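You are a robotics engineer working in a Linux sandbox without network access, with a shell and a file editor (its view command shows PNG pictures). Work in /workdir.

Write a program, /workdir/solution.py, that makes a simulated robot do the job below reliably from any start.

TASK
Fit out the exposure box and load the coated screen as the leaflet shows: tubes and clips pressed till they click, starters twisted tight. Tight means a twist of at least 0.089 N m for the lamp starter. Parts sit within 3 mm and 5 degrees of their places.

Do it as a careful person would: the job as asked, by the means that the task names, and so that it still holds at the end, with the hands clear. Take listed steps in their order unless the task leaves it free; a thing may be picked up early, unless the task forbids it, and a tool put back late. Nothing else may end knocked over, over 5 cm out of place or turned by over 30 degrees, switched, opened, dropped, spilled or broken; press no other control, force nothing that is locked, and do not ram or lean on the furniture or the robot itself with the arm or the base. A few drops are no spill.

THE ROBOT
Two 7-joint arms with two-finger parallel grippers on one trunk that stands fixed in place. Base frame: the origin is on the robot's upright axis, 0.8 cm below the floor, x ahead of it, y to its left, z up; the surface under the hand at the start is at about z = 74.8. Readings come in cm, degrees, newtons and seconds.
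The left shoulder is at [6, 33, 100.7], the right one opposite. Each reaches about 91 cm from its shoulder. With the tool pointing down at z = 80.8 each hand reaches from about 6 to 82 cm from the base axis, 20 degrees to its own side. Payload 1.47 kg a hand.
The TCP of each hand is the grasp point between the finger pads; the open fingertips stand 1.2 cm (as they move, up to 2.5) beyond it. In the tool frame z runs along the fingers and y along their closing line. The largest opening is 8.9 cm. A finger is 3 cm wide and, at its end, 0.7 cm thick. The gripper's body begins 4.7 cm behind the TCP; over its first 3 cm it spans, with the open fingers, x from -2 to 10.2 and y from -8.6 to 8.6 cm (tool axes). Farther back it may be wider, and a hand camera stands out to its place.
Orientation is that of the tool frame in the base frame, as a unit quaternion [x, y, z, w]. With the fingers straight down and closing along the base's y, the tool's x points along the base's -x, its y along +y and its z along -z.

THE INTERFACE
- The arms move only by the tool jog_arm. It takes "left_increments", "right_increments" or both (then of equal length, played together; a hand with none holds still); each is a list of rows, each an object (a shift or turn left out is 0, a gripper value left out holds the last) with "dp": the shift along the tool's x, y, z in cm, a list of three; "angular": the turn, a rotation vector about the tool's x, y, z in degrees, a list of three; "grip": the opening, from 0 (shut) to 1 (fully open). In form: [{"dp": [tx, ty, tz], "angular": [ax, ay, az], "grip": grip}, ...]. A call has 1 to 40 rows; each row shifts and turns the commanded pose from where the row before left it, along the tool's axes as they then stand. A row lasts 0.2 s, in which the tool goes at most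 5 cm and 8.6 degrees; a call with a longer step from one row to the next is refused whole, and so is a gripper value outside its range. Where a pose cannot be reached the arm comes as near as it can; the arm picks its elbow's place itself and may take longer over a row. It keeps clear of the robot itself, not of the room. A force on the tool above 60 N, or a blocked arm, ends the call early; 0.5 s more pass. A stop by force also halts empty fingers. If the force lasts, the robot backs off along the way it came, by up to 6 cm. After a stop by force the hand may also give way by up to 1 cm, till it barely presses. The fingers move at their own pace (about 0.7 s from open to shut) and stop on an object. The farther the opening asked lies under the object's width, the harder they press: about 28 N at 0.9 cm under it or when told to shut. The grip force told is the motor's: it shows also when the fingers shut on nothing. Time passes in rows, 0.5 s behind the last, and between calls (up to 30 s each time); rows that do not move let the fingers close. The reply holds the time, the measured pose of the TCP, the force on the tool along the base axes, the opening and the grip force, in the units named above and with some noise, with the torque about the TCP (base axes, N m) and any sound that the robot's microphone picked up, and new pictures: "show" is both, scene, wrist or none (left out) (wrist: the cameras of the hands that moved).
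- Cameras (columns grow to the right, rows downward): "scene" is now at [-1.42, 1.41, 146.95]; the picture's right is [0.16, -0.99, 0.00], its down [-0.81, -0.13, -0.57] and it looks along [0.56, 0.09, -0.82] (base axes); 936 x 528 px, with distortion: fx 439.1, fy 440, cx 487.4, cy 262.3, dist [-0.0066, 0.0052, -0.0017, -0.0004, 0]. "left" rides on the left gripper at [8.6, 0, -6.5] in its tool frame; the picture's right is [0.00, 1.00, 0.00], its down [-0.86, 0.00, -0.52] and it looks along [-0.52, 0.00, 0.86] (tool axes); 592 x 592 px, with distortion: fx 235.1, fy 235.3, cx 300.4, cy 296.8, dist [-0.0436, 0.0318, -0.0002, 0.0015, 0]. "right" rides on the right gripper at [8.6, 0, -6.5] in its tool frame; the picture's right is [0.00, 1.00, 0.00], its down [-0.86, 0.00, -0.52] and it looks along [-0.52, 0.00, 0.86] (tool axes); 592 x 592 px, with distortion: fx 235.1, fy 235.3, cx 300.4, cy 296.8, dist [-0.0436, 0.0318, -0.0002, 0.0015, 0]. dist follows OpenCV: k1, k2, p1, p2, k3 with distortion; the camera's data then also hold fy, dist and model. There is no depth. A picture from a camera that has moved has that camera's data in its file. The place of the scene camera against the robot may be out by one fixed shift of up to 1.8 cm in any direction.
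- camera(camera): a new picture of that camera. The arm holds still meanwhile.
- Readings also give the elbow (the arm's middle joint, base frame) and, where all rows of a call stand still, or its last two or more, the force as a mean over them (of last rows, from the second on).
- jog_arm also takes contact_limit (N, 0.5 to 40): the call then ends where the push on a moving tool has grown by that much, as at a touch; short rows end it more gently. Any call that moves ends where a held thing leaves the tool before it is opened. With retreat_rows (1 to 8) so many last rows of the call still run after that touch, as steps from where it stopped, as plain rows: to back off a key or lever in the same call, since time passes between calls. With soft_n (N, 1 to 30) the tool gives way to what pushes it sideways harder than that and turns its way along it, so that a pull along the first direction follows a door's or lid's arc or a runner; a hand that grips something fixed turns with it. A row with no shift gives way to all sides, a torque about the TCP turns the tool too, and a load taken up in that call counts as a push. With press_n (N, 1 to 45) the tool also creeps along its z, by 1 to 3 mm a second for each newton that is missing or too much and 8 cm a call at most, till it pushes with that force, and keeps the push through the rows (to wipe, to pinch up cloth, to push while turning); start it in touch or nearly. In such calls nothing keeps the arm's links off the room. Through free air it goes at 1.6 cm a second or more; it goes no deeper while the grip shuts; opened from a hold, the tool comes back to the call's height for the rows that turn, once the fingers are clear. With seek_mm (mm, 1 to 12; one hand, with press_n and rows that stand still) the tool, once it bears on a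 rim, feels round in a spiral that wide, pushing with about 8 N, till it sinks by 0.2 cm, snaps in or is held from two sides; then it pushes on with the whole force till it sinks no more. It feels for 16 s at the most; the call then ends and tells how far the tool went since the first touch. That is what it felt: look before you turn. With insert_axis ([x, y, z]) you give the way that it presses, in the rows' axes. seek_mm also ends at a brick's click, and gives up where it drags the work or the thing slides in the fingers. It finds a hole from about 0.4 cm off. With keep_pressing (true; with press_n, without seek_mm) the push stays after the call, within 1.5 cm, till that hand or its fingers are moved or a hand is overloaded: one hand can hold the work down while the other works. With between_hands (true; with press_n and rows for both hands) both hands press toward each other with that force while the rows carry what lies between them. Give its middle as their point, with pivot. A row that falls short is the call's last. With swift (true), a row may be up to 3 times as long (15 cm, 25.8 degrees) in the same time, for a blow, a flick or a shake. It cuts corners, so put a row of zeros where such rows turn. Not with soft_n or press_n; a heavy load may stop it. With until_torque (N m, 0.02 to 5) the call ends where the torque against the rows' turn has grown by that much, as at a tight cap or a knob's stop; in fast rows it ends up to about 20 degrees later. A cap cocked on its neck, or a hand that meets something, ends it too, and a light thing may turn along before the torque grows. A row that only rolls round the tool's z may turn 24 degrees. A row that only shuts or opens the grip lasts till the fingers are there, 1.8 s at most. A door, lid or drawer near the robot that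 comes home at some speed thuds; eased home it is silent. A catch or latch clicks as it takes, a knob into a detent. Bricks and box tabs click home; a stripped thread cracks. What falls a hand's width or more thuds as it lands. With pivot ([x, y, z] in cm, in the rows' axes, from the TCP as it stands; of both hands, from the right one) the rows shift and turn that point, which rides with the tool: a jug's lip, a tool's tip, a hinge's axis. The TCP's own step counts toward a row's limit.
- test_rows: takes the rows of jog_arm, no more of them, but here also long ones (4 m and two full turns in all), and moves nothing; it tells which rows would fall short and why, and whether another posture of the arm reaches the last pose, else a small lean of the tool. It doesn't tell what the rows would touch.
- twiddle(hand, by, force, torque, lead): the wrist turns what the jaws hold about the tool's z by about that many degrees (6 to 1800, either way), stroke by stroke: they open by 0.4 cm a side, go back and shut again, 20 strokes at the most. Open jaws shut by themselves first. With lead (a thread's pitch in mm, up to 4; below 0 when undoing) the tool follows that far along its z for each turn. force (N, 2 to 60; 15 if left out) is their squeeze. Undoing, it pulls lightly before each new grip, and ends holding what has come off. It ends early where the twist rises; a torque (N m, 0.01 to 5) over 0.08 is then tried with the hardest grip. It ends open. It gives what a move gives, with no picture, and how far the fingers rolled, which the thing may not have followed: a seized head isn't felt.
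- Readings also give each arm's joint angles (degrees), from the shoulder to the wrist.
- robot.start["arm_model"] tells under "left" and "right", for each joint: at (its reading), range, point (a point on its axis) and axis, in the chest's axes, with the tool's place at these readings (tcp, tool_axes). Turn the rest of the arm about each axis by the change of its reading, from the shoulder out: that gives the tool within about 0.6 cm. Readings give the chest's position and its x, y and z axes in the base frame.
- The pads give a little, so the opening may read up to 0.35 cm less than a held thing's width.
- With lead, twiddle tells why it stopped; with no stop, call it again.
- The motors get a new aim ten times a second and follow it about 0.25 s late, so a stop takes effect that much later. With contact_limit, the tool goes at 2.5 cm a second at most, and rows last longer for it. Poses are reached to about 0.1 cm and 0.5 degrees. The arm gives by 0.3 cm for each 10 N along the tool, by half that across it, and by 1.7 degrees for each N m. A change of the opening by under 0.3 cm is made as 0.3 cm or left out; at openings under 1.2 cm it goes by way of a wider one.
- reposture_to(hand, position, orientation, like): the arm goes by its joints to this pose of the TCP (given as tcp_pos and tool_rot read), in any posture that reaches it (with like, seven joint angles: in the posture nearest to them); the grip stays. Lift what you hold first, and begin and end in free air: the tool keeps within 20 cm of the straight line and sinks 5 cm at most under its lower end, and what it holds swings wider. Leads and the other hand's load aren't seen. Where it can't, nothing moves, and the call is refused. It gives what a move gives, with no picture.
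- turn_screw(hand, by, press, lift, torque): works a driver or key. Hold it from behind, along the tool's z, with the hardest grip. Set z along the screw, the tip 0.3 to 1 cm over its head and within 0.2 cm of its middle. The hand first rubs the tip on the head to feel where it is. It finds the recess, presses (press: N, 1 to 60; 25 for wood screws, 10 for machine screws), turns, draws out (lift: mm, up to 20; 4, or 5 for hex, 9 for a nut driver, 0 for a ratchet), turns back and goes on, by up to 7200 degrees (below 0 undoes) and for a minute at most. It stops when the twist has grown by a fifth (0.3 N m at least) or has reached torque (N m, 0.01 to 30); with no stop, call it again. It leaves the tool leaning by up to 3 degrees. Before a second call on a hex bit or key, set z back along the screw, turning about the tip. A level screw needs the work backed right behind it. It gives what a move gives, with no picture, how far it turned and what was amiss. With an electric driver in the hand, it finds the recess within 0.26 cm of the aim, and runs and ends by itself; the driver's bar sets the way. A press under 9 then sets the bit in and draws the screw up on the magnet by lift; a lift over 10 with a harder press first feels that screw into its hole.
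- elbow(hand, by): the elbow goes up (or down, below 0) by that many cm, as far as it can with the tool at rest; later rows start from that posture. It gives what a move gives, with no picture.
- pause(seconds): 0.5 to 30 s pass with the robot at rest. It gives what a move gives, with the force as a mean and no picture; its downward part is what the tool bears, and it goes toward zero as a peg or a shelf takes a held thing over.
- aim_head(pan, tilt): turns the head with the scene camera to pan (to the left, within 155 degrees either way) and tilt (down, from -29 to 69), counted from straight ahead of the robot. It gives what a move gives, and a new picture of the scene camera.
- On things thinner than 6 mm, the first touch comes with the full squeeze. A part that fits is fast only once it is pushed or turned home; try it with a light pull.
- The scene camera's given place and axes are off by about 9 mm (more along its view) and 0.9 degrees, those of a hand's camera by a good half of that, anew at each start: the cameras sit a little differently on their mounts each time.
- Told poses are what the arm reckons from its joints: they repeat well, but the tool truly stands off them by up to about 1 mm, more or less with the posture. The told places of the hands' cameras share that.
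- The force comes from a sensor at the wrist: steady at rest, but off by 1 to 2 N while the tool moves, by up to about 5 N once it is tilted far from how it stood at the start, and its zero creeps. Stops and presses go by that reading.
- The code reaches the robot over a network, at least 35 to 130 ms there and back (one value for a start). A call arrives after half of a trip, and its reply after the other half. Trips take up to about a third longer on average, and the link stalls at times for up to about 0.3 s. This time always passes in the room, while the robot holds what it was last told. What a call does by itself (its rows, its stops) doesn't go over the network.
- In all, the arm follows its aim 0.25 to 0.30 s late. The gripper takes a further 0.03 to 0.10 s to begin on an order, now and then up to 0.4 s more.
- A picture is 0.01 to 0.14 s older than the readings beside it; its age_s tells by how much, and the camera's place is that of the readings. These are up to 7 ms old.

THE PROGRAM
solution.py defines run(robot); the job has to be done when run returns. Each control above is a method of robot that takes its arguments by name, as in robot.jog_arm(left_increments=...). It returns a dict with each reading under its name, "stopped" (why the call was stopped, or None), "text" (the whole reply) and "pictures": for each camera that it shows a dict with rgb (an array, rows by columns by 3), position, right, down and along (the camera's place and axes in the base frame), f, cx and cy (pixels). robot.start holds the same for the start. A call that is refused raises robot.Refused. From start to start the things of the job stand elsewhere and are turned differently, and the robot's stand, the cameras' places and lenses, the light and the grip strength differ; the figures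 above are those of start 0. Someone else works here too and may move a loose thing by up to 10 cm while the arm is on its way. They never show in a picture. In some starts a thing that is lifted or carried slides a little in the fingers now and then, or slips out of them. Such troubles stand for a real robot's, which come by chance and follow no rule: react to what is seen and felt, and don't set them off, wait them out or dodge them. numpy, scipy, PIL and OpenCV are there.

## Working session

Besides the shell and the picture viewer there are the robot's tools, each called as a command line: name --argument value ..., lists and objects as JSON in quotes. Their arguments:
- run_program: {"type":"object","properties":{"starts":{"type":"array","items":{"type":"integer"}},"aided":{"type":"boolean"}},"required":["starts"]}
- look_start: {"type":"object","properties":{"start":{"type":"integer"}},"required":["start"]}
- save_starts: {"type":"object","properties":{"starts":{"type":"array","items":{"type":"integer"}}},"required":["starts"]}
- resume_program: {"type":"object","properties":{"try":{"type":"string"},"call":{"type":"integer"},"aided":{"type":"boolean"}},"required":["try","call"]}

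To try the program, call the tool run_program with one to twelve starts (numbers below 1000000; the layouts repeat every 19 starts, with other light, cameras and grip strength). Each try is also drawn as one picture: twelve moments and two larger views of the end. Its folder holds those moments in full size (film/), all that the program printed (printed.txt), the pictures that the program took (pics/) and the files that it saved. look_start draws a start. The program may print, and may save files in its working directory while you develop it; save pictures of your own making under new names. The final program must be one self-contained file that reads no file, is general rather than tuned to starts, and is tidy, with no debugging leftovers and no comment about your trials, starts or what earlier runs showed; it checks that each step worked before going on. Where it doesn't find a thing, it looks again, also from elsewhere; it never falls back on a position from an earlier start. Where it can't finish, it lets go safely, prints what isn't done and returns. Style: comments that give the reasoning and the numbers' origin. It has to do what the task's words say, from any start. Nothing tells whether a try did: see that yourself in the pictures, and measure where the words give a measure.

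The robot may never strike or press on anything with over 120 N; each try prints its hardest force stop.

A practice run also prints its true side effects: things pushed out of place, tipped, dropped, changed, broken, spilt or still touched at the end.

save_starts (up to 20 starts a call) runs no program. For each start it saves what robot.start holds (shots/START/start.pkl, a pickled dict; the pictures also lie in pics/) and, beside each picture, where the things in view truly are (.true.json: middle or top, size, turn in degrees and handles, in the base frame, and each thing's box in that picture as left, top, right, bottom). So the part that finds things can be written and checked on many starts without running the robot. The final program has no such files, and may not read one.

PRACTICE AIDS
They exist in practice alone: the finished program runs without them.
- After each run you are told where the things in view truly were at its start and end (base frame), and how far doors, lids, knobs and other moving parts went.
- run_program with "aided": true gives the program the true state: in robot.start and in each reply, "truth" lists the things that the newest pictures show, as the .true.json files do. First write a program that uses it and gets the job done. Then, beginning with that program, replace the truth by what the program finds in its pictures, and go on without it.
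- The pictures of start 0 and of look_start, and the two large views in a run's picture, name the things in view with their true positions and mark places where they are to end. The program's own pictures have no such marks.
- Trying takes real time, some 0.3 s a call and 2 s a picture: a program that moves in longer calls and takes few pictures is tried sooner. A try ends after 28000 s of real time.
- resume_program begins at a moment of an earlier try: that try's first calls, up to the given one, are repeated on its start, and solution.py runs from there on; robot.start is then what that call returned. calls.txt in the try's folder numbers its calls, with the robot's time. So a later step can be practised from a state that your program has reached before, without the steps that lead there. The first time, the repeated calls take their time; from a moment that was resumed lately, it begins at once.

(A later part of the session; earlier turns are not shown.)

```bash
cd /workdir && cat dev/p4_arm.py dev/dbg.py dev/build.sh
```

```text
# ---------------------------------------------------------------- the arms

FULL_OPENING = 8.9
STILL = {"dp": [0, 0, 0]}
STIFFNESS = vec(90, 90, 40)  # N per cm: the arm's 67 across and 33 along, and some more to keep it calm
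ROW_SHIFT, ROW_TURN = 4.0, 8.0  # a little under a row's limits of 5 cm and 8.6 degrees


class Trouble(Exception):
    """A step did not work out."""


class Arm:
    """One arm: its kinematics, its latest readings and its moves."""

    def __init__(self, robot, side):
        self.robot, self.side = robot, side
        model, start = robot.start["arm_model"][side], robot.start
        chest = Pose(start["chest position"], np.array(start["chest axes"], float).T)
        self.points, self.axes = chest(model["point"]), unit(model["axis"]) @ chest.R.T
        self.zero, self.limits = vec(*model["at"]), np.array(model["range"], float)
        self.tool = chest @ Pose(model["tcp"], np.array(model["tool_axes"], float).T)
        self.shoulder = self.points[0]
        self.sign = 1 if side == "left" else -1  # the arms mirror each other
        self.mount = Mount()
        self.part = self.hold = self.grasp = None  # what it holds, how, and that part's pose in the tool frame
        self.unloaded = np.zeros((2, 3))
        self.clicked = False
        self.read(start)

    def read(self, reply):
        side = self.side
        self.pose = Pose(reply[side + "_tcp_pos"], Rotation.from_quat(reply[side + "_tool_rot"]).as_matrix())
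        self.wrench = np.array([reply[side + "_force"], reply[side + "_moment"]], float)
        self.push, self.moment = self.wrench - self.unloaded @ self.pose.R.T
        self.width, self.joints = reply[side + "_grip_width"], vec(*reply[side + "_joint angles"])
        self.clicked |= bool(re.search("heard.*(snap|click)", reply["text"]))
        if self.part:
            self.part.pose = self.pose @ self.grasp
        return reply

    # -- kinematics, for many postures at once

    def chain(self, joints):
        """The joints' points and axes and the tool's place and axes."""
        n = len(joints)
        R, shift = np.tile(np.eye(3), (n, 1, 1)), np.zeros((n, 3))
        points, axes = np.empty((n, 7, 3)), np.empty((n, 7, 3))
        for j, angle in enumerate(np.radians(joints - self.zero).T):
            points[:, j], axes[:, j] = R @ self.points[j] + shift, R @ self.axes[j]
            K = np.cross(np.eye(3), self.axes[j])
            R = R @ (np.eye(3) + np.sin(angle)[:, None, None] * K + (1 - np.cos(angle))[:, None, None] * (K @ K))
            shift = points[:, j] - R @ self.points[j]
        return points, axes, R @ self.tool.p + shift, R @ self.tool.R

    def bearings(self, poses):
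        """The camera's yaw counted from the arm's outward direction, 0 to 360 degrees.

        The last joint is at its stop near 0 and 360, so no move may cross there."""
        out, R = np.array([p.p - self.shoulder for p in poses]), np.array([p.R for p in poses])
        yaw = np.arctan2(-R[:, 1, 0] - R[:, 0, 1], R[:, 1, 1] - R[:, 0, 0])
        return np.degrees(yaw - np.arctan2(out[:, 1], out[:, 0])) % 360

    def polar(self, radius, azimuth, z, bearing=180.0, *lean):
        """A tool pose told from the shoulder."""
        p = flat(self.shoulder, azimuth)([radius, 0, 0])
        return aimed([p[0], p[1], z], azimuth + bearing, lean or (0, 0))

    def solve(self, poses):
        """Elbow-up joint angles for each pose, and how many degrees each has to spare."""
        goal, wanted = np.array([p.p for p in poses]), np.array([p.R for p in poses])
        joints = np.tile(vec(0, 15, 0, 95, 0, 75, 0), (len(poses), 1))
        out, bearing = goal - 20 * wanted[:, :, 2] - self.shoulder, self.bearings(poses)
        joints[:, 0] = -self.sign * np.degrees(np.arctan2(out[:, 1], out[:, 0]))
        joints[:, 6] = self.sign * (bearing - 180)
        free = [0, 1, 3, 4, 5, 6]  # the third joint stays at 0, which keeps the elbow up
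        for _ in range(14):
            points, axes, p, R = self.chain(joints)
            spin = 0.5 * np.cross(R, wanted, axis=1).sum(2)
            miss = np.c_[goal - p, 30 * spin]  # a radian counts as 30 cm
            J = np.concatenate([np.cross(axes, p[:, None] - points), 30 * axes], 2)[:, free]
            step = np.degrees(np.linalg.solve(J @ J.transpose(0, 2, 1) + 0.5 * np.eye(6), J @ miss[..., None])[..., 0])
            joints[:, free] += step / np.maximum(np.abs(step).max(1, keepdims=True) / 25, 1)
        spare = np.minimum(joints - self.limits[:, 0], self.limits[:, 1] - joints).min(1) - 12
        # The elbow is straight at 23 degrees and the wrist at 0; both are kept well bent.
        spare = np.min([spare, joints[:, 3] - 42, joints[:, 5] - 18, 158 - np.abs(bearing - 180)], 0)
        return joints, np.where(np.linalg.norm(miss, axis=1) < 0.2, spare, -90.0)

    # -- moves

    def rows(self, poses, shift=ROW_SHIFT, turning=ROW_TURN):
        """Rows that lead from where the tool is through the poses."""
        rows, last = [], self.pose
        for pose in poses:
            way, spin = pose.p - last.p, turn_of(last.R.T @ pose.R)
            n = int(max(norm(way) / shift, norm(spin) / turning)) + 1
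            for k in range(n):
                axes = last.R @ turn(spin * k / n)
                rows.append({"dp": (way @ axes / n).tolist(), "angular": (spin / n).tolist()})
            last = pose
        return rows

    def jog(self, rows, **options):
        for k in range(0, len(rows), 40):
            reply = self.read(self.robot.jog_arm(**{self.side + "_increments": rows[k:k + 40]}, **options))
            if self.part and self.width < self.hold.width - 0.7:
                raise Trouble(f"the {self.let_go().kind.name} slipped out of the fingers")
            if reply["stopped"]:
                break
        return reply

    def go(self, *poses, shift=ROW_SHIFT, turning=ROW_TURN, opening=None, **options):
        rows = self.rows(poses, shift, turning)
        if opening is not None:
            rows[len(rows) // 2]["grip"] = min(opening / FULL_OPENING, 1.0)
        return self.jog(rows, **options)

    def grip(self, opening):
        return self.jog([{"grip": float(np.clip(opening / FULL_OPENING, 0, 1))}])

    def let_go(self):
        """Forget the held part, and return it."""
        part, self.part = self.part, None
        return part

    def reposture(self, pose):
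        """Go there by the joints, ending with the elbow up."""
        self.read(self.robot.reposture_to(hand=self.side, position=pose.p.tolist(),
                                          orientation=Rotation.from_matrix(pose.R).as_quat().tolist(),
                                          like=self.solve([pose])[0][0].tolist()))

    def raise_elbow(self):
        """Left to itself the elbow wanders down to the side over many moves, till the arm locks."""
        now, best = self.chain(np.vstack([self.joints, self.solve([self.pose])[0]]))[0][:, 3, 2]
        if now < best - 1.2:
            self.read(self.robot.elbow(hand=self.side, by=20))

    def route(self, start, goal, tuck):
        """Poses that swing round the shoulder from start to goal.

        The turning is done no farther out than `tuck`, and never across the wrist's stop. A hand that
        leant out to reach far leans less as it comes in, or its wrist would lock straight."""
        marks = [vec(norm((p.p - self.shoulder)[:2]), heading(p.p - self.shoulder), p.p[2], bearing, *yaw_and_lean(p)[1])
                 for p, bearing in zip((start, goal), self.bearings([start, goal]))]
        marks[1:1] = [mark * min(tuck / mark[0], 1) ** vec(1, 0, 0, 0, 2, 2) for mark in marks]
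        poses = [self.polar(*marks[0])]
        for one, other in zip(marks, marks[1:]):
            change = other - one
            way = norm([change[0], max(one[0], other[0]) * np.radians(change[1]), change[2]])
            n = int(np.ceil(1.1 * max(way / ROW_SHIFT, norm([change[1] + change[3], *change[4:]]) / ROW_TURN)))
            poses += [self.polar(*(one + change * (k + 1) / n)) for k in range(n)]
        return poses

    def nudge(self, shift, spin=(0, 0, 0)):
        """One small step in base axes, and two still rows for a steady force reading."""
        R = self.pose.R
        return self.jog([{"dp": (vec(*shift) @ R).tolist(), "angular": (vec(*spin) @ R).tolist()}, STILL, STILL])

    def settle(self, pose):
        """Take out what the joints' play has left of a move to this pose."""
        for _ in range(3):
            miss = self.pose.step_to(pose)
            if norm(miss[:3]) < 0.04 and norm(miss[3:]) < 0.25:
                break
            self.go(pose, shift=0.5, turning=2.0)

    def tare(self):
        """Count forces from now. The sensor's errors turn with the tool, so they are kept in its axes."""
        self.jog([STILL] * 3)
        self.unloaded = self.wrench @ self.pose.R
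        self.push, self.moment = np.zeros((2, 3))

    def press(self, goal, force):
        """Sink toward a pose, and up to 1 cm past it, till the push is `force` or something clicks.

        In free air each step is steered back onto the line. In touch the hand gives way sideways
        instead, since the arm springs outward under load and would drag the part along.
        Returns how far above the goal it ended."""
        for _ in range(40):
            miss = self.pose.step_to(goal)
            if self.push[2] > force or self.clicked or miss[2] > 1.0:
                break
            if norm(self.push) < 1.2:
                self.nudge([*miss[:2], -0.2], miss[3:])
            else:
                self.nudge([*(self.push / STIFFNESS)[:2], -0.13])
        return self.pose.p[2] - goal.p[2]

    def relax(self):
        """Take the push off, or the hand would jump when the fingers open."""
        for _ in range(5):
            if self.push[2] < 4 and norm(self.push[:2]) < 2:
                break
            self.nudge((self.push - 2.5 * UP) / STIFFNESS)

    def look(self):
        """A picture at rest; the still row makes it come with the pose that belongs to it."""
        picture = self.jog([STILL], show="wrist")["pictures"][self.side]
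        pads = BLACK if self.width > 8 else HIDES  # wide open they show sharply; beside a part they shade it
        return View(picture, self.mount, [Thing(gripper(self.width, pads), self.pose)])


# ======================= DEV logging wrapper =======================
import time as _time, pickle as _pickle, traceback as _tb
np.set_printoptions(linewidth=200, precision=2, suppress=True)
_S = dict(n=0, t=0.0, truth=[], depth=0, log=None, pic=0, job=None)
def L(*a):
    if _S['log'] is None: _S['log'] = open('log.txt', 'w')
    print('[%d %.0f p%d]' % (_S['n'], _S['t'], _S['pic']) + ' ' * (1 + _S['depth']), *a, file=_S['log'], flush=True)
class _Proxy:
    def __init__(s, r): s._r = r; s.start = r.start; s.Refused = r.Refused
    def __getattr__(s, name):
        f = getattr(s._r, name)
        def g(**k):
            try: r = f(**k)
            except s._r.Refused as e:
                _S['n'] += 1; L('REFUSED', name, str(e)[:300]); raise
            _S['n'] += 1; _S['t'] = r.get('time_s', 0)
            if r.get('truth'): _S['truth'] = r['truth']
            if r.get('pictures'): _S['pic'] += 1
            if r.get('stopped'): L('STOPPED', name, r['stopped'].split(':',1)[-1][:70])
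            m = re.findall('heard[^\n]*', r['text'])
            if m: L(*m)
            t = [l for l in r['text'].split('\n') if l and not re.match('(left|right|time|chest|head|stopped|heard|picture)', l) or 'short' in l or 'first touch' in l]
            if t: L('TEXT', ' | '.join(t)[:300])
            if 'seek_mm' in k: L('seek:', [l for l in r['text'].split('\n') if not re.match('(left_|right_|time|chest|head|.* joints allow)', l)])
            return r
        return g
def _true(part):
    T = _S['truth']; T = T.get('things', []) if isinstance(T, dict) else T
    c = part.pose(part.hull.middle); C = [t for t in T if t['name'] == part.kind.name and 'centre' in t]
    if not C: return ''
    t = min(C, key=lambda t: norm(vec(*t['centre']) - c))
    return 'err %s' % (c - t['centre']) + (' tilt %s' % t['tilt'] if t.get('tilt') else '')
def _d(x):
    if isinstance(x, Arm): return x.side
    if isinstance(x, Thing): return '%s@%s' % (x.kind.name if x.kind else '?', x.pose.p)
    if isinstance(x, Kind): return x.name
    if isinstance(x, Pose): return 'P%s' % x.p
    if isinstance(x, Option): return 'opt(%s c%.1f lean%.0f op%.1f %s)' % (x.arm.side, x.cost, angle_between((x.pose @ x.hold.tool).axis, -UP), x.opening, x.pose.p)
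    if isinstance(x, (int, float, bool, np.floating, np.bool_)): return '%.2f' % x
    return ''
def _wrap(cls, name, after=None):
    f = getattr(cls, name)
    def g(s, *a, **k):
        L(name, *[_d(x) for x in a]); _S['depth'] += 1
        try:
            r = f(s, *a, **k)
            if after: L('=>', after(s, r, *a))
            return r
        except Trouble as e:
            if not getattr(e, 'told', 0): L('TROUBLE', e); e.told = 1
            raise
        finally: _S['depth'] -= 1
    setattr(cls, name, g)
for _n in 'survey look_again pick hand_over place set_down turn_over empty_hands feel_for_hole'.split():
    if hasattr(Job, _n): _wrap(Job, _n)
for _n in 'seat_tube seat_clip seat_starter lay_in'.split():
    _wrap(Job, _n, lambda s, r, arm, tool, *a: '%s off %s F %s M %s ' % (r, arm.pose.p - tool.p, arm.push, arm.moment) + ' '.join(s.__dict__.pop('twists', [])))
_wrap(Job, 'calibrate', lambda s, r, arm, *a: '%s %s box %s %.1f %s' % (arm.mount.error.p, turn_of(arm.mount.error.R), s.bench.box.pose.p, s.bench.box.pose.yaw, _true(s.bench.box)))
_wrap(Job, 'close_on', lambda s, r, arm, *a: 'w %.2f F %s j %s' % (arm.width, arm.push, arm.joints.round()))
_wrap(Job, 'check_laid'); _wrap(Job, 'inspect'); _wrap(Job, 'wind_back'); _wrap(Job, 'lift_out', lambda s, r, *a: r)
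_wrap(Arm, 'press', lambda s, r, *a: '%.2f F %s click %s' % (r, s.push, s.clicked))
_wrap(Arm, 'reposture')
_wrap(Bench, 'review', lambda s, r, *a: ' '.join(p.kind.name.split()[1][:3] + str(p.pose.p.round(1)) for p in s.loose))
_fit, _find = fit, Bench.find
def fit(thing, views, *a, **k):
    pose, share = _fit(thing, views, *a, **k)
    if not _S.get('quiet'): L('fit', thing.kind.name, len(views), 'step', thing.pose.step_to(pose), 'share %.2f' % share, _true(thing.at(pose)))
    if not _S.get('quiet'):
        _REC.append(dict(n=_S['n'], who=_tb.extract_stack()[-2].name, thing=_pl(thing), views=[(v.index, v.width, v.mount.error.p, v.mount.error.R, [_pl(t) for t in v.hand]) for v in views],
            others=[_pl(t) for t in a[0] if t is not thing and t not in k.get('riders', ())], args=a[1:], riders=[_pl(t) for t in k.get('riders', ())], result=(pose.p, pose.R, share), truth=_S['truth']))
    return pose, share
_REC = []
_fih = fit_in_hand
def fit_in_hand(part, tool, view, others, suspect):
    _S['quiet'] = 1; pose = _fih(part, tool, view, others, suspect); _S['quiet'] = 0
    share = _fit(part.at(pose), [view], others, [1e-3] * 6, (2,))[1]; pin = tool @ Pose([0, 0, 1.5]); d = pin.inv() @ pose @ part.pose.inv() @ pin
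    L('in hand', part.kind.name, 'step', d.p, turn_of(d.R).round(1), 'share %.2f' % share, 'was', _true(part), 'now', _true(part.at(pose)))
    _REC.append(dict(n=_S['n'], who='measure_grasp', thing=_pl(part), views=[(v.index, v.width, v.mount.error.p, v.mount.error.R, [_pl(t) for t in v.hand]) for v in [view]],
            others=[_pl(t) for t in others], riders=[], result=(pose.p, pose.R, share), truth=_S['truth']))
    return pose
def _pl(t): return (t.kind.name if t.kind else None, t.pose.p, t.pose.R)
_look = Arm.look
def _l(s):
    v = _look(s); v.index = _S['pic']; v.width = s.width; return v
Arm.look = _l
def _qfind(s, kind, *a, **k):
    _S['quiet'] = 1
    try: r = _find(s, kind, *a, **k)
    finally: _S['quiet'] = 0
    L('find', kind.name, len(r), np.sort([t[1] for t in s.tried])[::-1][:7])
    return r
Bench.find = _qfind
_fit_all = Job.fit_all
def _save(job, name):
    robot = job.robot
    for o in (job, *job.arms): o.robot = None
    try: L('STATE', name)
    finally:
        for o in (job, *job.arms): o.robot = robot
def _fa(s, kind):
    L('=====', kind.name); return _fit_all(s, kind)
Job.fit_all = _fa
_run = run
def run(robot):
    t0 = _time.process_time()
    try: _run(_Proxy(robot))
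    except Exception:
        L(_tb.format_exc()); print(_tb.format_exc()[-700:])
    _pickle.dump(_REC, open('fits.pkl', 'wb'))
    print('calls %d pics %d time %.0f cpu %.0f' % (_S['n'], _S['pic'], _S['t'], _time.process_time() - t0))
#!/bin/bash
# usage: build.sh [extra file]  -> solution.py
cd /workdir; cat dev/p[0-9]*_*.py $1 > solution.py; python3 -m py_compile solution.py && wc -l solution.py
```

```bash
cd /workdir && cat dev/p5_bench.py
```

```text
# ---------------------------------------------------------------- what stands where

BENCH_GUESS = 74.3  # the bench is at about 74.8, and the robot stands up to 1 cm higher or lower
WORK_AREA = ((15, 110), (-85, 105))  # all that the two arms can reach in front of the robot
SURE = 0.45  # share of its outline that a thing shows at least; look-alikes stay well under it
LOOSE = (0.5, 0.5, 0.4, 15, 15, 15)  # how far a found thing may be off its first guess, cm and degrees
FIXED = 1e-3


class Bench:
    """What is known to stand where."""

    def __init__(self):
        self.box = None
        self.fixtures = [Thing(TRUNK, Pose())]
        self.loose = []
        self.fitted = {}  # seat: the part in it
        self.spots = collections.defaultdict(list)  # kind: (thing, pose on it) where it can be put down meanwhile

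    @property
    def level(self):
        return self.box.pose.p[2] if self.box else BENCH_GUESS

    def things(self, but=None):
        return [t for t in (self.box, *self.fixtures, *self.loose, *self.fitted.values()) if t and t is not but]

    def base(self, kind):
        """The thing that parts of this kind sit on."""
        return self.box if kind.base is BOX else self.fitted[kind.base.seats[0]]

    def squatter(self, kind, seat):
        """A loose part that lies at this seat without being properly in it."""
        place = self.base(kind).pose(seat.p)
        return next((part for part in self.loose if part.kind is kind and norm(part.pose.p - place) < 3), None)

    def missing(self, kind):
        return len(kind.seats) - sum(t.kind is kind for t in self.things())

    def room(self, cloud, poses, but=None):
        """For each pose, how near the points that ride with it come to anything; one cloud, or one each."""
        clouds = np.broadcast_to(cloud, (len(poses), *np.shape(cloud)[-2:]))
        points = np.vstack([pose(own) for pose, own in zip(poses, clouds)])
        gaps = points[:, 2] - self.level
        low, high = points.min(0) - 3, points.max(0) + 3
        for thing in self.things(but):
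            corners = thing.pose(thing.hull.cloud())
            if (corners.max(0) > low).all() and (corners.min(0) < high).all():
                near = points[:, 2] < corners[:, 2].max() + 3
                gaps[near] = np.minimum(gaps[near], thing.distance(points[near]))
        return np.minimum(gaps.reshape(len(poses), -1).min(1), 3)

    def over(self, pose, height, cloud=hand_cloud(4.0)):
        """The pose raised, if need be, till the lowest point that rides with it is that high over the bench."""
        return pose.moved(UP * max(self.level + height - pose(cloud)[:, 2].min(), 0))

    def find(self, kind, views, count, grounds, sigma=LOOSE, area=WORK_AREA):
        """Up to `count` things of a kind, besides the known ones, that the views surely show."""
        known, tried, found = self.things(), [], []
        for ground, rest in itertools.product(grounds, kind.rests):
            for pose in suggest(kind, rest, views, known, self.level + ground, area, count + 5):
                near = [view for view in views if view.shows(view.project(pose.p), -20)]
                tried.append(fit(kind.at(pose), near, known, sigma))
        for pose, share in sorted(tried, key=lambda result: -result[1]):
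            thing = kind.at(pose)
            solid = [t for t in known + found if t.kind]
            if share > SURE and all(t.distance(pose(thing.cloud)).min() > -0.55 for t in solid):
                found.append(thing)
        self.tried = tried  #DEV
        return found[:count]

    def review(self, views, grounds=(0.7 * BOARD,)):
        """Bring the loose parts up to date with the views: forget what has gone and find what is missing."""
        self.recover_box([view for view in views if view.sees(self.box.pose.p, [])])
        for part in self.loose[:]:
            middle, others = part.pose(part.hull.middle), self.things(part)
            plain = [view for view in views if view.sees(middle, others)]
            if len(plain) > 1:
                part.pose, share = fit(part, plain, others, LOOSE)
                if share < SURE:
                    self.loose.remove(part)
        for kind in (SCREEN, PANE, PAD, TUBE, CLIP, WEIGHT, STARTER):  # the plainest first: they explain most
            if self.missing(kind):
                self.loose += self.find(kind, views, self.missing(kind), grounds)
        for part in self.loose:
            level_out(part)

    def note_spots(self):
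        """Places that are known to be level: where something lies level, under the tubes, and on the pane."""
        for part in self.loose:
            if part.kind is TUBE:
                rack = Thing(RACK, flat(part.pose.p, heading(part.pose.axis)))
                self.fixtures.append(rack)
                self.add_spots(rack, flat([0, 0, -1.3]), (STARTER, CLIP, WEIGHT))
            if part.kind is PANE:
                for j, k in itertools.product(SIDES, SIDES):
                    self.add_spots(part, flat([10 * j, 4.5 * k, 0.5]), (STARTER, CLIP))
                for yaw in (0, 45, -45):
                    self.add_spots(part.at(part.pose), flat(yaw=yaw), (SCREEN, PAD))
            if part.kind is TUBE or part.pose.axis[2] > 0.99 + 0.009 * (not part.kind.period):
                self.spots[part.kind].append((part.at(part.pose), Pose()))

    def add_spots(self, thing, place, kinds):
        for kind in kinds:
            self.spots[kind] += [(thing, place @ flat(yaw=yaw) @ rest) for rest in kind.rests
                                 for yaw in ((0,) if rest.axis[2] > 0.9 else (0, 90, 180, 270))]

    def lies_at(self, part, goal, views, limit):
        """Measure a part, and tell whether it is within `limit` cm of a pose, and 15 degrees for each cm."""
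        pose, share = fit(part.at(goal), views, self.things(part), (0.3, 0.3, 0.2, 2, 2, 2))
        off = goal.step_to(pose)
        there = share > SURE and max(norm(off[:2]), abs(off[2]), norm(off[3:]) / 15) < limit
        part.pose = goal.nudged(off * [1, 1, 0, 0, 0, 1]) if there else pose
        return there

    def move_box(self, pose):
        """The fitted parts go along with the box."""
        change = pose @ self.box.pose.inv()
        for thing in (self.box, *self.fitted.values()):
            thing.pose = change @ thing.pose

    def follow_box(self, views):
        """Fix the box anew. Each arm's told poses are off in their own way, and pressing can shift it."""
        pose, share = fit(self.box, views, self.things(), (0.3, 0.3, 0.1, FIXED, FIXED, 0.5),
                          riders=list(self.fitted.values()))
        if share < SURE:
            raise Trouble("the box is not where it was")
        self.move_box(pose)

    def recover_box(self, views):
        """If someone has moved the box, find it again; they move things by 10 cm at the most."""
        box, sigma = self.box, (1, 1, FIXED, FIXED, FIXED, 3)
        riders = list(self.fitted.values())
        if len(views) < 2 or fit(box, views, self.things(), sigma, riders=riders)[1] > SURE:
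            return
        before = box.pose
        for guess in suggest(BOX, Pose(), views, [], self.level, [both(32, middle) for middle in before.p[:2]], 4):
            self.move_box(flat(guess.p, before.yaw + wrap(guess.yaw - before.yaw, 180)))
            pose, share = fit(box, views, self.things(), sigma, (14, 9, 6, 3, 2, 2), riders=riders)
            if share > SURE:
                return self.move_box(pose)
        self.move_box(before)


def level_out(part):
    """A resting part is level, or propped on a board's edge. Any much smaller tilt is noise."""
    rest = max(part.kind.rests, key=lambda r: -abs(r.axis[2] - part.pose.axis[2]))
    axis = part.pose.axis
    wanted = unit([*axis[:2], 0]) * rest.axis[0] + UP * rest.axis[2]
    if angle_between(axis, wanted) < 0.75 * np.degrees(BOARD / (2 * part.hull.half.max())):
        part.pose = part.pose.nudged(np.r_[0, 0, 0, swing(axis, wanted)])


# ---------------------------------------------------------------- planning

Option = collections.namedtuple("Option", "cost arm hold pose opening")  # pose: the part's, as it is held
Move = collections.namedtuple("Move", "cost part take put seat")  # no seat: it is only put down on the way
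NO_WAY = 1e3
IMPOSSIBLE = Move(NO_WAY, None, None, None, None)
DETOUR = 4.0  # the cost of putting a part down and taking it anew; 12 degrees of lean cost 1


def cost_of(choice):
    return choice.cost


class Planner:
    """Chooses arms, holds and ways that are within reach and clear of everything."""

    def __init__(self, bench, arms):
        self.bench, self.arms = bench, arms
        self.failures = []  # (arm, tool pose) of each try that went wrong, so that the next is made otherwise

    def options(self, part, poses, holds, taking=True, twist=0):
        """The cheapest Option for each arm and hold, of those that serve the part at one of the poses."""
        pairs = [(hold, pose) for hold in holds for pose in poses if (pose @ hold.tool).axis[2] < -0.5]
        if not pairs:
            return {}
        turns = [flat(yaw=yaw) for yaw in np.linspace(0, -twist, 1 + twist // 25)]
        tools = [pose @ twisted @ hold.tool for hold, pose in pairs for twisted in turns]

        def least(values):
            return np.reshape(values, (len(pairs), -1)).min(1)

        # The fingers come in with 0.8 cm to spare on each side, or with 0.3 where it is cramped.
        gaps, widths = (1.6, 0.6), np.repeat([hold.width for hold, _ in pairs], len(turns))
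        room = np.array([least(self.bench.room([hand_cloud(w + gap) for w in widths], tools, part)) for gap in gaps])
        cramp = np.where(room > 0.08, 4 * np.maximum(0.7 - room, 0), NO_WAY) + [[0.0], [1.0]]
        effort = cramp.min(0) + [hold.cost + angle_between((pose @ hold.tool).axis, -UP) / 12 for hold, pose in pairs]
        effort += NO_WAY * (least(self.bench.room([jaw_cloud(w) for w in widths], tools, part)) < 0.08) * taking
        best = {}
        for arm in self.arms:
            spare = least(np.minimum(arm.solve(tools)[1], arm.solve([t.moved(9 * UP) for t in tools])[1] + 4))
            wound = -least(-np.abs(arm.bearings(tools) - 180))
            cost = effort + wound / 300 + np.where(spare > 0, np.maximum(15 - spare, 0) / 6, NO_WAY)
            for failed in (tool for who, tool in self.failures if who is arm):
                cost += DETOUR * (least([norm(t.p - failed.p) / 4 + norm(t.R - failed.R) for t in tools]) < 1)
            for k in np.argsort(cost)[:np.sum(cost < NO_WAY)]:
                best.setdefault((arm, pairs[k][0]), Option(cost[k], arm, *pairs[k], widths[k * len(turns)]
                                                           + gaps[cramp[:, k].argmin()]))
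        return best

    def takes(self, part, pose, either_end):
        kind = part.kind
        if kind is STARTER and abs(pose.axis[2]) < 0.7:  # its holds are made for a level frame
            poses = [p for p in kind.twins(pose, either_end) if abs(p.R[2, 1]) < 0.1]
            return self.options(part, poses, [CROSSWISE, *FETCHING])
        return self.options(part, kind.twins(pose, kind is TUBE), kind.holds)

    def puts(self, kind, seat):
        goals = kind.twins(self.bench.base(kind).pose @ seat, kind is TUBE)
        puts = {}
        for twist in (105, 50) if kind is STARTER else (0,):  # a good quarter turn, if need be in two strokes
            puts = puts or self.options(self.bench.squatter(kind, seat), goals, kind.holds, False, twist)
        return puts

    def stopovers(self, part):
        """For each free spot, the Options for setting the part down there, or for taking it from there."""
        result = []
        for thing, place in self.bench.spots[part.kind]:
            rest = thing.pose @ place
            heights = rest(part.cloud)[:, 2]
            if self.bench.room(part.cloud[heights > heights.min() + 0.45], [rest], part)[0] > 0.05:
                result.append(self.takes(part, rest, False))
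        return result

    def put_down(self, arm):
        """The best Option for being rid of what an arm holds."""
        key = arm, arm.hold
        return min((there[key] for there in self.stopovers(arm.part) if key in there), key=cost_of, default=None)

    @staticmethod
    def leg(part, seat, takes, puts, onward=0.0):
        """The cheapest Move without a stop: one hand and one hold, or a starter passed to the other hand."""
        pairs = [(take, puts[key]) for key, take in takes.items() if key in puts]
        pairs += [(take, put) for take in takes.values() if take.hold is CROSSWISE
                  for put in puts.values() if put.arm is not take.arm and put.hold in STARTER.holds]
        return min((Move(take.cost + put.cost + onward, part, take, put, seat) for take, put in pairs),
                   key=cost_of, default=IMPOSSIBLE)

    def onward_costs(self, stopovers, puts):
        """For each stopover, the cost of going on from there to the seat, with one more stop at the most."""
        direct = [DETOUR + self.leg(None, None, there, puts).cost for there in stopovers]
        best = np.argsort(direct)[:6]
        return [min(cost, *(DETOUR + self.leg(None, None, there, stopovers[k], direct[k]).cost for k in best))
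                for there, cost in zip(stopovers, direct)]

    def best_move(self, part, seat, takes, puts, stopovers, onward):
        """The first leg of the cheapest way that gets a part to a seat."""
        if self.bench.squatter(part.kind, seat) not in (None, part):
            return IMPOSSIBLE
        askew = part.kind is CLIP and part.pose.axis[2] < 0.995  # its hole is tight, so better stand it level first
        return min([self.leg(part, seat, takes, puts, 2 * DETOUR * askew),
                    *(self.leg(part, None, takes, there, cost) for there, cost in zip(stopovers, onward))], key=cost_of)

    def next_move(self, kind):
        """Pair the loose parts with the empty seats as cheaply as can be, and begin with the easiest."""
        parts = [part for part in self.bench.loose if part.kind is kind]
        seats = [seat for seat in kind.seats if seat not in self.bench.fitted]
        if not parts:
            raise Trouble(f"no {kind.name} is to be seen")
        takes = {part: self.takes(part, part.pose, not part.ends_known) for part in parts}
        puts = {seat: self.puts(kind, seat) for seat in seats}
        for roundabout in (False, True):
            stopovers = self.stopovers(parts[0].at(Pose())) if roundabout else []
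            onward = {seat: self.onward_costs(stopovers, puts[seat]) for seat in seats}
            table = {(part, seat): self.best_move(part, seat, takes[part], puts[seat], stopovers, onward[seat])
                     for part in parts for seat in seats}
            moves = min(([table[pair] for pair in zip(parts, order)]
                         for order in itertools.permutations(seats, len(parts))),
                        key=lambda pairing: sum(move.cost for move in pairing))
            if max(move.cost for move in moves) < 2 * DETOUR:
                break
        move = min(moves, key=cost_of)
        if move.cost >= NO_WAY:
            raise Trouble(f"no hand can take a {kind.name} to its place")
        return move

    def allows(self, arm, pose):
        return arm.solve([pose])[1][0] > -9 and self.bench.room(hand_cloud(arm.hold.width), [pose])[0] > 0.08

    def route(self, arm, goal):
        """The lowest way to a pose that keeps the hand and its load clear of everything."""
        cloud = hand_cloud(np.ceil(min(arm.width, 8.0)))
        if arm.part:
            cloud = np.vstack([cloud, arm.grasp(arm.part.cloud)])
        # 8.5 cm is over any loose part, also one that was moved unseen.
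        for height, tuck in itertools.product((8.5, 10, 11.5, 14, 16, 18, 23, 29), (99, 72, 64, 55, 46)):
            poses = arm.route(*(self.bench.over(pose, height, cloud) for pose in (arm.pose, goal)), tuck)
            if self.bench.room(cloud, poses).min() > 1.2 and arm.solve(poses)[1].min() > -9:
                return poses + [goal]
        raise Trouble("there is no free way for the arm")

    def viewpoints(self, arm, target, distance, number=3):
        """Poses from which the hand's camera sees a point, from as different sides as the arm allows."""
        poses, flaws = [], []
        for yaw, lean, more in itertools.product(range(0, 360, 12), (0, 20, -15, -30), (0, 8)):
            tool = aimed((0, 0, 0), yaw, (0, lean))
            # The camera sits at (8.6, 0, -6.5); a ray 24 degrees off the tool's axis passes the fingers well.
            poses.append(tool.moved(target - tool(vec(8.6, 0, -6.5) + (distance + more) * turn([0, -24, 0])[:, 2])))
            flaws.append(abs(lean) / 3 + more)
        usable = (arm.solve(poses)[1] > 5) & (self.bench.room(hand_cloud(8.0), poses) > 2.9)
        usable &= [norm((pose.p - arm.shoulder)[:2]) > 26 for pose in poses]
        poses, flaws = [pose for pose, ok in zip(poses, usable) if ok], np.array(flaws)[usable]
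        if not poses:
            return []
        eyes = np.array([pose([8.6, 0, -6.5]) for pose in poses])
        chosen = [int(np.argmin(arm.bearings(poses) / 8 + flaws))]
        while len(chosen) < number:
            apart = np.min([np.linalg.norm(eyes - eyes[k], axis=1) for k in chosen], 0)
            chosen.append(int(np.argmax(apart - flaws)))
        return sorted((poses[k] for k in chosen), key=lambda pose: arm.bearings([pose])[0])
```

```bash
cd /workdir && cat dev/p6_job.py
```

```text
# ---------------------------------------------------------------- the job

TIGHT = 0.089  # N m, from the task
TOUCH = 3.0  # N: a clear touch that shifts nothing
SEATED = 0.2  # cm: the task allows 0.3, and the cameras are good to about 0.1


class Job:
    def __init__(self, robot):
        self.robot = robot
        self.arms = [Arm(robot, side) for side in ("left", "right")]
        self.bench = Bench()
        self.planner = Planner(self.bench, self.arms)
        self.focus = None  # where work was last done: the first place to look when something is amiss
        self.attempt = None  # the arm and the tool's pose of that work

    # -- getting about

    def other(self, arm):
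        return self.arms[arm is self.arms[0]]

    def rest_pose(self, arm):
        """Out to its own side, where it is clear of the other arm and of the head's view."""
        return arm.polar(32, 45 * arm.sign, BENCH_GUESS + 32)

    def park(self, arm):
        if norm(arm.pose.p - self.rest_pose(arm).p) > 3:
            self.swing_to(arm, self.rest_pose(arm))

    def travel(self, arm, goal, opening=None):
        self.park(self.other(arm))
        self.swing_to(arm, goal, opening)

    def swing_to(self, arm, goal, opening=None):
        for _ in range(3):
            arm.go(*self.planner.route(arm, goal), opening=opening)
            arm.raise_elbow()
            miss = arm.pose.step_to(goal)
            if norm(miss[:3]) < 1.5 and norm(miss[3:]) < 4:
                return
            # A joint has met its stop. Sort that out high up.
            high = arm.polar(45, heading(arm.pose.p - arm.shoulder), self.bench.level + 30)
            arm.go(arm.pose.moved(UP * max(high.p[2] - 4 - arm.pose.p[2], 0)))
            arm.reposture(high)
        raise Trouble("the arm does not get where it should")

    # -- looking

    def looks(self, arm, poses):
        views = []
        for pose in poses:
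            self.travel(arm, pose, FULL_OPENING)
            views.append(arm.look())
        return views

    def sweep(self, arm):
        """Four pictures from above that cover all that the arm can reach."""
        poses = [arm.polar(radius, outward * arm.sign, self.bench.level + 29, 180, 0, 25)
                 for radius, outward in ((52, -42), (60, -10), (58, 25), (37, 10))]
        return self.looks(arm, [pose for pose in poses if self.bench.room(hand_cloud(8.0), [pose])[0] > 2])

    def look_at_box(self, arm):
        return self.looks(arm, self.planner.viewpoints(arm, self.bench.box.pose([0, 0, 4]), 34))

    def find_box(self):
        """A first place for the box and for the leaflet behind it, good to some 3 cm, from the head."""
        bench, pan = self.bench, self.robot.start["head pan, tilt"][0]
        for aside, tilt in ((0, 48), (-20, 42), (20, 54)):
            views = [View(self.robot.aim_head(pan=pan + aside, tilt=tilt)["pictures"]["scene"])]
            bench.box = bench.box or next(iter(bench.find(BOX, views, 1, [0], (2, 2, 0.5, FIXED, FIXED, 4))), None)
            if bench.box:
                behind = ((bench.box.pose.p[0] + 10, 115), both(45, bench.box.pose.p[1]))
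                leaflet = bench.find(LEAFLET, views, 1, [0], (2, 2, 0.5, FIXED, FIXED, 6), behind)
                if leaflet:
                    bench.fixtures += leaflet
                    return
        if not bench.box:
            raise Trouble("the exposure box is not to be seen")

    def calibrate(self, arm, views, sigma):
        """Find how the hand's camera sits, and with that where the box truly is and which way round."""
        box = self.bench.box
        box.pose, _ = fit(box, views, [], sigma, (32, 20, 14, 10, 6, 4), mount=arm.mount)
        box.pose = max((box.pose, box.pose @ flat(yaw=180)), key=lambda p: fit(box.at(p), views, [], sigma, (3, 2))[1])
        box.pose, share = fit(box, views, [], sigma, (3, 2, 2), mount=arm.mount)
        if share < SURE:
            raise Trouble(f"the {arm.side} camera does not make out the box")

    def survey(self):
        for arm in reversed(self.arms):
            arm.reposture(self.rest_pose(arm))
        self.find_box()
        views, sigma = [], (2, 2, 2, FIXED, FIXED, 3)
        for arm in sorted(self.arms, key=lambda a: norm(a.shoulder - self.bench.box.pose.p)):
            own = self.look_at_box(arm) + self.sweep(arm)
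            self.calibrate(arm, [v for v in own if v.sees(self.bench.box.pose.p, [])], sigma)
            views, sigma = views + own, (0.05, 0.05, 0.03, FIXED, FIXED, 0.1)  # the arms agree to a millimetre
        self.bench.review(views)
        self.bench.note_spots()

    def look_again(self, kind):
        """Bring the picture of the bench up to date: first where work was last done, then everywhere."""
        bench = self.bench
        grounds = [0.7 * BOARD, 1.8] + [p.pose.p[2] - bench.level + lift for p in bench.fitted.values()
                                        for under, lift in ((PANE, 0.5), (PAD, 3.0)) if p.kind is under]
        if self.focus is not None:
            arm = min(self.arms, key=lambda a: norm(a.shoulder - self.focus))
            target = vec(*self.focus[:2], bench.level + 3)
            bench.review(self.looks(arm, self.planner.viewpoints(arm, target, 30)), grounds)
        if bench.missing(kind):
            bench.review([v for arm in self.arms for v in self.look_at_box(arm) + self.sweep(arm)], grounds)

    def aside(self, arm, pose):
        """A pose 7 cm to one side: a picture from there and one from the pose itself give depth."""
        poses = [pose.moved(7 * k * unit(pose.R[:, 1] * [1, 1, 0])) for k in SIDES]
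        score = np.minimum(arm.solve(poses)[1], 20 * (self.bench.room(hand_cloud(6.0), poses) - 1.5))
        return poses[np.argmax(score)] if score.max() > -3 else pose

    # -- taking

    def locate(self, part, views):
        """Fix a loose part from the newest views; someone may have moved it even between them."""
        before, others = part.pose, self.bench.things(part)
        pose, share = fit(part, views[-1:], others, (0.5, 0.5, 0.1, 4, 4, 4), (9, 5, 3, 2))
        if len(views) > 1 and share > SURE:
            pose, share = fit(part.at(pose), views, others, LOOSE, (4, 3, 2, 2))
        if share < SURE:
            self.bench.loose.remove(part)
            raise Trouble(f"the {part.kind.name} is not where it was")
        part.pose = pose
        level_out(part)
        if norm(pose.p - before.p) > 1.0:
            raise Trouble(f"the {part.kind.name} has moved")

    def pick(self, part, take):
        arm, hold = take.arm, take.hold
        tool = take.pose @ hold.tool
        part.pose, self.focus, self.attempt = take.pose, take.pose.p, (arm, tool)
        clear = part.pose(part.cloud)[:, 2].max() - self.bench.level + 1.2
        self.travel(arm, self.aside(arm, self.bench.over(tool, max(clear + 2, 9))), take.opening)
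        views = [arm.look()]
        self.locate(part, views)
        self.descend(arm, self.bench.over(part.pose @ hold.tool, clear))
        views.append(arm.look())
        self.locate(part, views)
        tool = part.pose @ hold.tool
        arm.settle(self.bench.over(tool, clear - 0.7))
        self.descend(arm, tool.moved(0.25 * UP))
        arm.tare()
        arm.settle(tool)
        if arm.push[2] > 1.5:  # a fingertip is on a board's edge
            arm.nudge(UP * (arm.push[2] / STIFFNESS[2] + 0.15))
        self.close_on(arm, part, hold)
        self.bench.loose.remove(part)
        arm.go(arm.pose.moved(4 * UP), shift=1.0)
        if norm((part.pose.p - tool.p)[:2]) > 5:  # it will sag, and the way must allow for that
            self.measure_grasp(arm)

    def descend(self, arm, pose):
        """Go gently, and back out if anything is in the way."""
        start = arm.pose
        arm.go(pose, shift=0.5, turning=4.0, contact_limit=5)
        if norm(arm.pose.p - pose.p) > 0.5:
            arm.go(start, shift=1.0)
            raise Trouble("something is in the hand's way")

    def close_on(self, arm, part, hold):
        opening = arm.width
        arm.grip(0)
        if abs(arm.width - hold.width) > 0.4:
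            arm.grip(opening)
            raise Trouble(f"the fingers did not close on the {part.kind.name}")
        grasp = arm.pose.inv() @ part.pose
        pinched = grasp(hold.tool([0, 0, 1.5]))
        arm.part, arm.hold, arm.grasp = part, hold, grasp.moved([0, -pinched[1], 0])  # the pads centre it

    def measure_grasp(self, arm, suspect=False):
        """See how the part sits in the fingers now. Returns the picture, with the part as cover."""
        view, part = arm.look(), arm.part
        part.pose = fit_in_hand(part, arm.pose, view, self.bench.things(), suspect)
        arm.grasp = arm.pose.inv() @ part.pose
        view.hand.append(part.at(part.pose))
        return view

    def hand_over(self, giver, hold):
        """Pass a starter between the hands, from a crosswise hold to one from its end or back.

        The two tools meet in a V in front of the chest, each on its own half of the starter."""
        taker, part = self.other(giver), giver.part
        across = giver if giver.hold is CROSSWISE else taker
        meeting = aimed([45, 0, self.bench.level + 21], -90 * across.sign, (0, -48)) @ CROSSWISE.tool.inv()
        self.travel(giver, meeting @ giver.hold.tool)
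        self.focus = meeting.p
        self.measure_grasp(giver)
        slid = (giver.hold.tool @ giver.grasp).p
        if norm(slid) > 0.6:
            raise Trouble("the starter has slid in the fingers")
        # Along the starter the taker keeps its distance from the giver's fingers, wherever the starter is.
        tool = giver.pose @ giver.hold.tool.inv() @ Pose([*slid[:2], 0.08]) @ hold.tool
        if hold is CROSSWISE:
            tool = tool.moved(-0.16 * meeting.axis)
        way_in = tool.axis if hold is CROSSWISE else -meeting.axis
        self.swing_to(taker, tool.moved(-9 * way_in), hold.width + 1.4)
        taker.settle(tool.moved(-3 * way_in))
        self.descend(taker, tool)
        self.close_on(taker, part, hold)
        giver.let_go()
        giver.grip(hold.width + 1.2)
        giver.go(giver.pose.moved(-6 * giver.pose.axis if giver is across else 6 * meeting.axis), shift=1.5)

    # -- placing

    def hover(self, arm, goal, lead, suspect=False):
        """Bring the held part to just over the place where its guides begin; return the tool's last pose.

        goal() gives the part's pose in its place, by what is known at the time."""
        bench, part = self.bench, arm.part
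        self.focus, self.attempt, views = goal().p, (arm, goal() @ arm.hold.tool), []
        for height in (lead + 3.0, lead + 0.5):
            pose = goal().moved(height * UP) @ arm.grasp.inv()
            if views:
                self.descend(arm, pose)
            else:
                self.travel(arm, bench.over(pose, 9.2, arm.grasp(part.cloud)))
            views.append(self.measure_grasp(arm, suspect))
            if bench.box.hull.distance(bench.box.pose.local(goal().p)) < 3:
                bench.follow_box(views)
        arm.settle(goal().moved(height * UP) @ arm.grasp.inv())
        arm.tare()
        arm.clicked = False
        return goal() @ arm.grasp.inv()

    def feel_for_hole(self, arm, force):
        """Whether the part sank into a hole nearby, or proved to be in one."""
        reply = arm.jog([STILL] * 3, press_n=force, seek_mm=4, insert_axis=(-UP @ arm.pose.R).tolist())
        arm.jog([STILL] * 2)
        return "sank" in (reply["stopped"] or "")

    def seat_tube(self, arm, tool):
        """Between its two holders there is only 0.15 cm of play; on top of one it stops 1.9 cm high."""
        if arm.press(tool, TOUCH) < 1.0:
            arm.press(tool, 26)
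        return arm.clicked

    def seat_clip(self, arm, tool):
        if arm.press(tool, TOUCH) > 0.6 and not arm.clicked:
            self.feel_for_hole(arm, 12)
        if arm.pose.p[2] - tool.p[2] < 0.85:
            arm.press(tool, 45)
        return arm.clicked

    def seat_starter(self, arm, tool):
        """A bayonet: a quarter turn clockwise to a stop, turned on till the twist is well over TIGHT.

        Upside down, a starter turns freely."""
        if arm.press(tool, TOUCH) > 0.2 and not self.feel_for_hole(arm, 8):
            return False
        part, start, turned, twist = arm.part, arm.pose, 0.0, 0.0
        for _ in range(60):
            if turned > 120 or (turned > 80 and twist > 1.7 * TIGHT):
                break
            spin = vec(0, 0, 0, 0, 0, -8 if turned < 72 else -1 if twist > 0.6 * TIGHT else -3)
            if start.step_to(arm.pose)[5] < -40 and not self.planner.allows(arm, arm.pose.nudged(spin, part.pose.p)):
                self.wind_back(arm, start)
            before, step = arm.pose, arm.pose.step_to(arm.pose.nudged(spin, part.pose.p))
            arm.nudge(step[:3] + 0.7 * (arm.push - 4 * UP) / STIFFNESS, step[3:])
            turned -= before.step_to(arm.pose)[5]
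            twist = (arm.moment + np.cross(arm.pose.p - part.pose.p, arm.push) / 100)[2]
            self.twists = getattr(self, "twists", []) + ["%.0f:%.2f" % (turned, twist)]  #DEV
        if twist < 0.4 * TIGHT:  # it would turn as freely on the socket's rim, but from there it could sink
            part.upside_down = self.feel_for_hole(arm, 8) and start.p[2] - arm.pose.p[2] < 0.25
        return twist > 1.15 * TIGHT

    def wind_back(self, arm, start):
        """Take a new grip on a half-turned starter, with the hand as it was at the start."""
        arm.relax()
        back, part = arm.pose.step_to(start)[5], arm.let_go()
        arm.grip(arm.hold.width + 0.6)
        arm.go(*(arm.pose.nudged(vec(0, 0, 0, 0, 0, back * k / 12), part.pose.p) for k in range(1, 13)))
        part.pose = part.pose.nudged(vec(0, 0, 0, 0, 0, back))
        self.close_on(arm, part, arm.hold)

    def lay_in(self, arm, tool):
        """The pane, screen, pad and weights lie loose between low guides; on one they stop too high."""
        return arm.press(tool, TOUCH) < (0.2 if arm.part.kind is WEIGHT else 0.45)

    def release(self, arm, opening):
        """Open and rise straight up; the part is a loose thing again till it has been checked."""
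        arm.relax()
        part = arm.let_go()
        self.bench.loose.append(part)
        arm.grip(opening)
        top = part.pose(part.cloud)[:, 2].max() - self.bench.level
        arm.go(self.bench.over(arm.pose, top + 1.5), shift=1.0)
        return part

    def set_down(self, put):
        arm = put.arm
        arm.press(self.hover(arm, lambda: put.pose, 0.6), TOUCH / 2)
        return self.release(arm, put.opening)

    def turn_over(self, arm):
        """Lay an upside-down starter on the board, to be taken by its other end."""
        self.hand_over(arm, CROSSWISE)
        put = self.planner.put_down(self.other(arm))
        if not put:
            raise Trouble("there is no place to lay the starter down")
        part = self.set_down(put)
        part.pose, part.ends_known, part.upside_down = part.pose @ END_FOR_END, True, False

    def place(self, put, seat):
        arm, bench = put.arm, self.bench
        part, kind, base = arm.part, arm.part.kind, bench.base(arm.part.kind)
        within = base.pose.inv() @ put.pose
        fasten = {TUBE: self.seat_tube, STARTER: self.seat_starter, CLIP: self.seat_clip}.get(kind)
        # The camera judges worst along the tool's x, so further tries aim a little off that way.
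        for tries, off in enumerate((0, 0, 0.15, -0.15)):
            tool = self.hover(arm, lambda: base.pose @ within, kind.lead, suspect=tries > 0)
            tool = tool.moved(off * unit(tool.R[:, 0] * [1, 1, 0]))
            if (fasten or self.lay_in)(arm, tool) or not self.lift_out(arm, fasten):
                break
            if part.upside_down:
                return self.turn_over(arm)
        else:
            raise Trouble(f"the {kind.name} does not go home")
        self.release(arm, put.opening)
        part.pose = base.pose @ within
        if not fasten:  # the others have told by a click or by their twist that they are home
            self.check_laid(arm, part, within)
        bench.loose.remove(part)
        bench.fitted[seat] = part

    def lift_out(self, arm, may_be_fast):
        """Lift the part for another try. If it stands a light pull it is home after all, and stays."""
        arm.relax()
        for _ in range(5 if may_be_fast else 0):
            arm.nudge(0.13 * UP + arm.push * [1, 1, 0] / STIFFNESS)
            if arm.push[2] < -4:
                arm.nudge(arm.push / STIFFNESS)
                return False
        arm.go(arm.pose.moved((arm.part.kind.lead + 2) * UP), shift=0.5)
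        return True

    def check_laid(self, arm, part, within):
        """Measure the part against its seat from two sides. If it is off it stays loose, to be taken again."""
        views = [arm.look()]
        self.swing_to(arm, self.aside(arm, self.bench.over(arm.pose.moved(6 * UP), 10)))
        views.append(arm.look())
        self.bench.follow_box(views)
        if not self.bench.lies_at(part, self.bench.base(part.kind).pose @ within, views, SEATED):
            raise Trouble(f"the {part.kind.name} is not in its place")

    # -- the whole

    def empty_hands(self):
        """Put down whatever is held: on a known level spot, or else gently on what lies below."""
        for arm in self.arms:
            with contextlib.suppress(Trouble):
                put = arm.part and self.planner.put_down(arm)
                if put:
                    self.travel(arm, self.bench.over(put.pose @ arm.grasp.inv(), 10))
            if arm.part:
                self.focus = arm.part.pose.p
                with contextlib.suppress(Trouble):
                    arm.go(arm.pose.moved(UP * (self.bench.level - arm.pose.p[2])), shift=0.3, contact_limit=TOUCH)
                    self.release(arm, arm.width + 1.0)

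    def fit_all(self, kind):
        """One step of the leaflet. After any mishap: hands empty, look again, plan again."""
        bench, mishaps, unsure = self.bench, 0, False
        for _ in range(12 * len(kind.seats)):
            if all(seat in bench.fitted for seat in kind.seats):
                return
            try:
                if unsure or bench.missing(kind) == sum(seat not in bench.fitted for seat in kind.seats):
                    self.look_again(kind)
                unsure = False
                move = self.planner.next_move(kind)
                self.pick(move.part, move.take)
                if move.put.arm is not move.take.arm:
                    self.hand_over(move.take.arm, move.put.hold)
                if move.seat:
                    self.place(move.put, move.seat)
                else:
                    self.set_down(move.put)
            except (Trouble, self.robot.Refused) as trouble:
                print(f"{kind.name}: {trouble}")
                self.planner.failures += [self.attempt] if self.attempt and mishaps else []
                self.empty_hands()
                mishaps, unsure = mishaps + 1, True
                if mishaps > 4 + 2 * len(kind.seats):
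                    break
        raise Trouble(f"cannot fit every {kind.name}")

    def inspect(self):
        """A last look from three sides at all that is not under the pane."""
        bench = self.bench
        views = self.look_at_box(min(self.arms, key=lambda arm: norm(arm.shoulder - bench.box.pose.p)))
        bench.follow_box(views)
        for seat, part in list(bench.fitted.items()):
            if ORDER.index(part.kind) > ORDER.index(PANE) and not bench.lies_at(part, part.pose, views, 0.3):
                bench.loose.append(bench.fitted.pop(seat))

    def undone(self):
        counts = ((sum(seat not in self.bench.fitted for seat in kind.seats), kind) for kind in ORDER)
        return [f"{count} x {kind.name}" for count, kind in counts if count]


def run(robot):
    job = Job(robot)
    try:
        job.survey()
        for kind in ORDER:
            job.fit_all(kind)
        job.inspect()
    except (Trouble, robot.Refused) as trouble:
        print(f"Stopped: {trouble}.")
    for arm in job.arms:
        with contextlib.suppress(Trouble, robot.Refused):
            job.park(arm)
    print("Not fitted: " + ", ".join(job.undone()) if job.undone() else "All parts are fitted.")
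```

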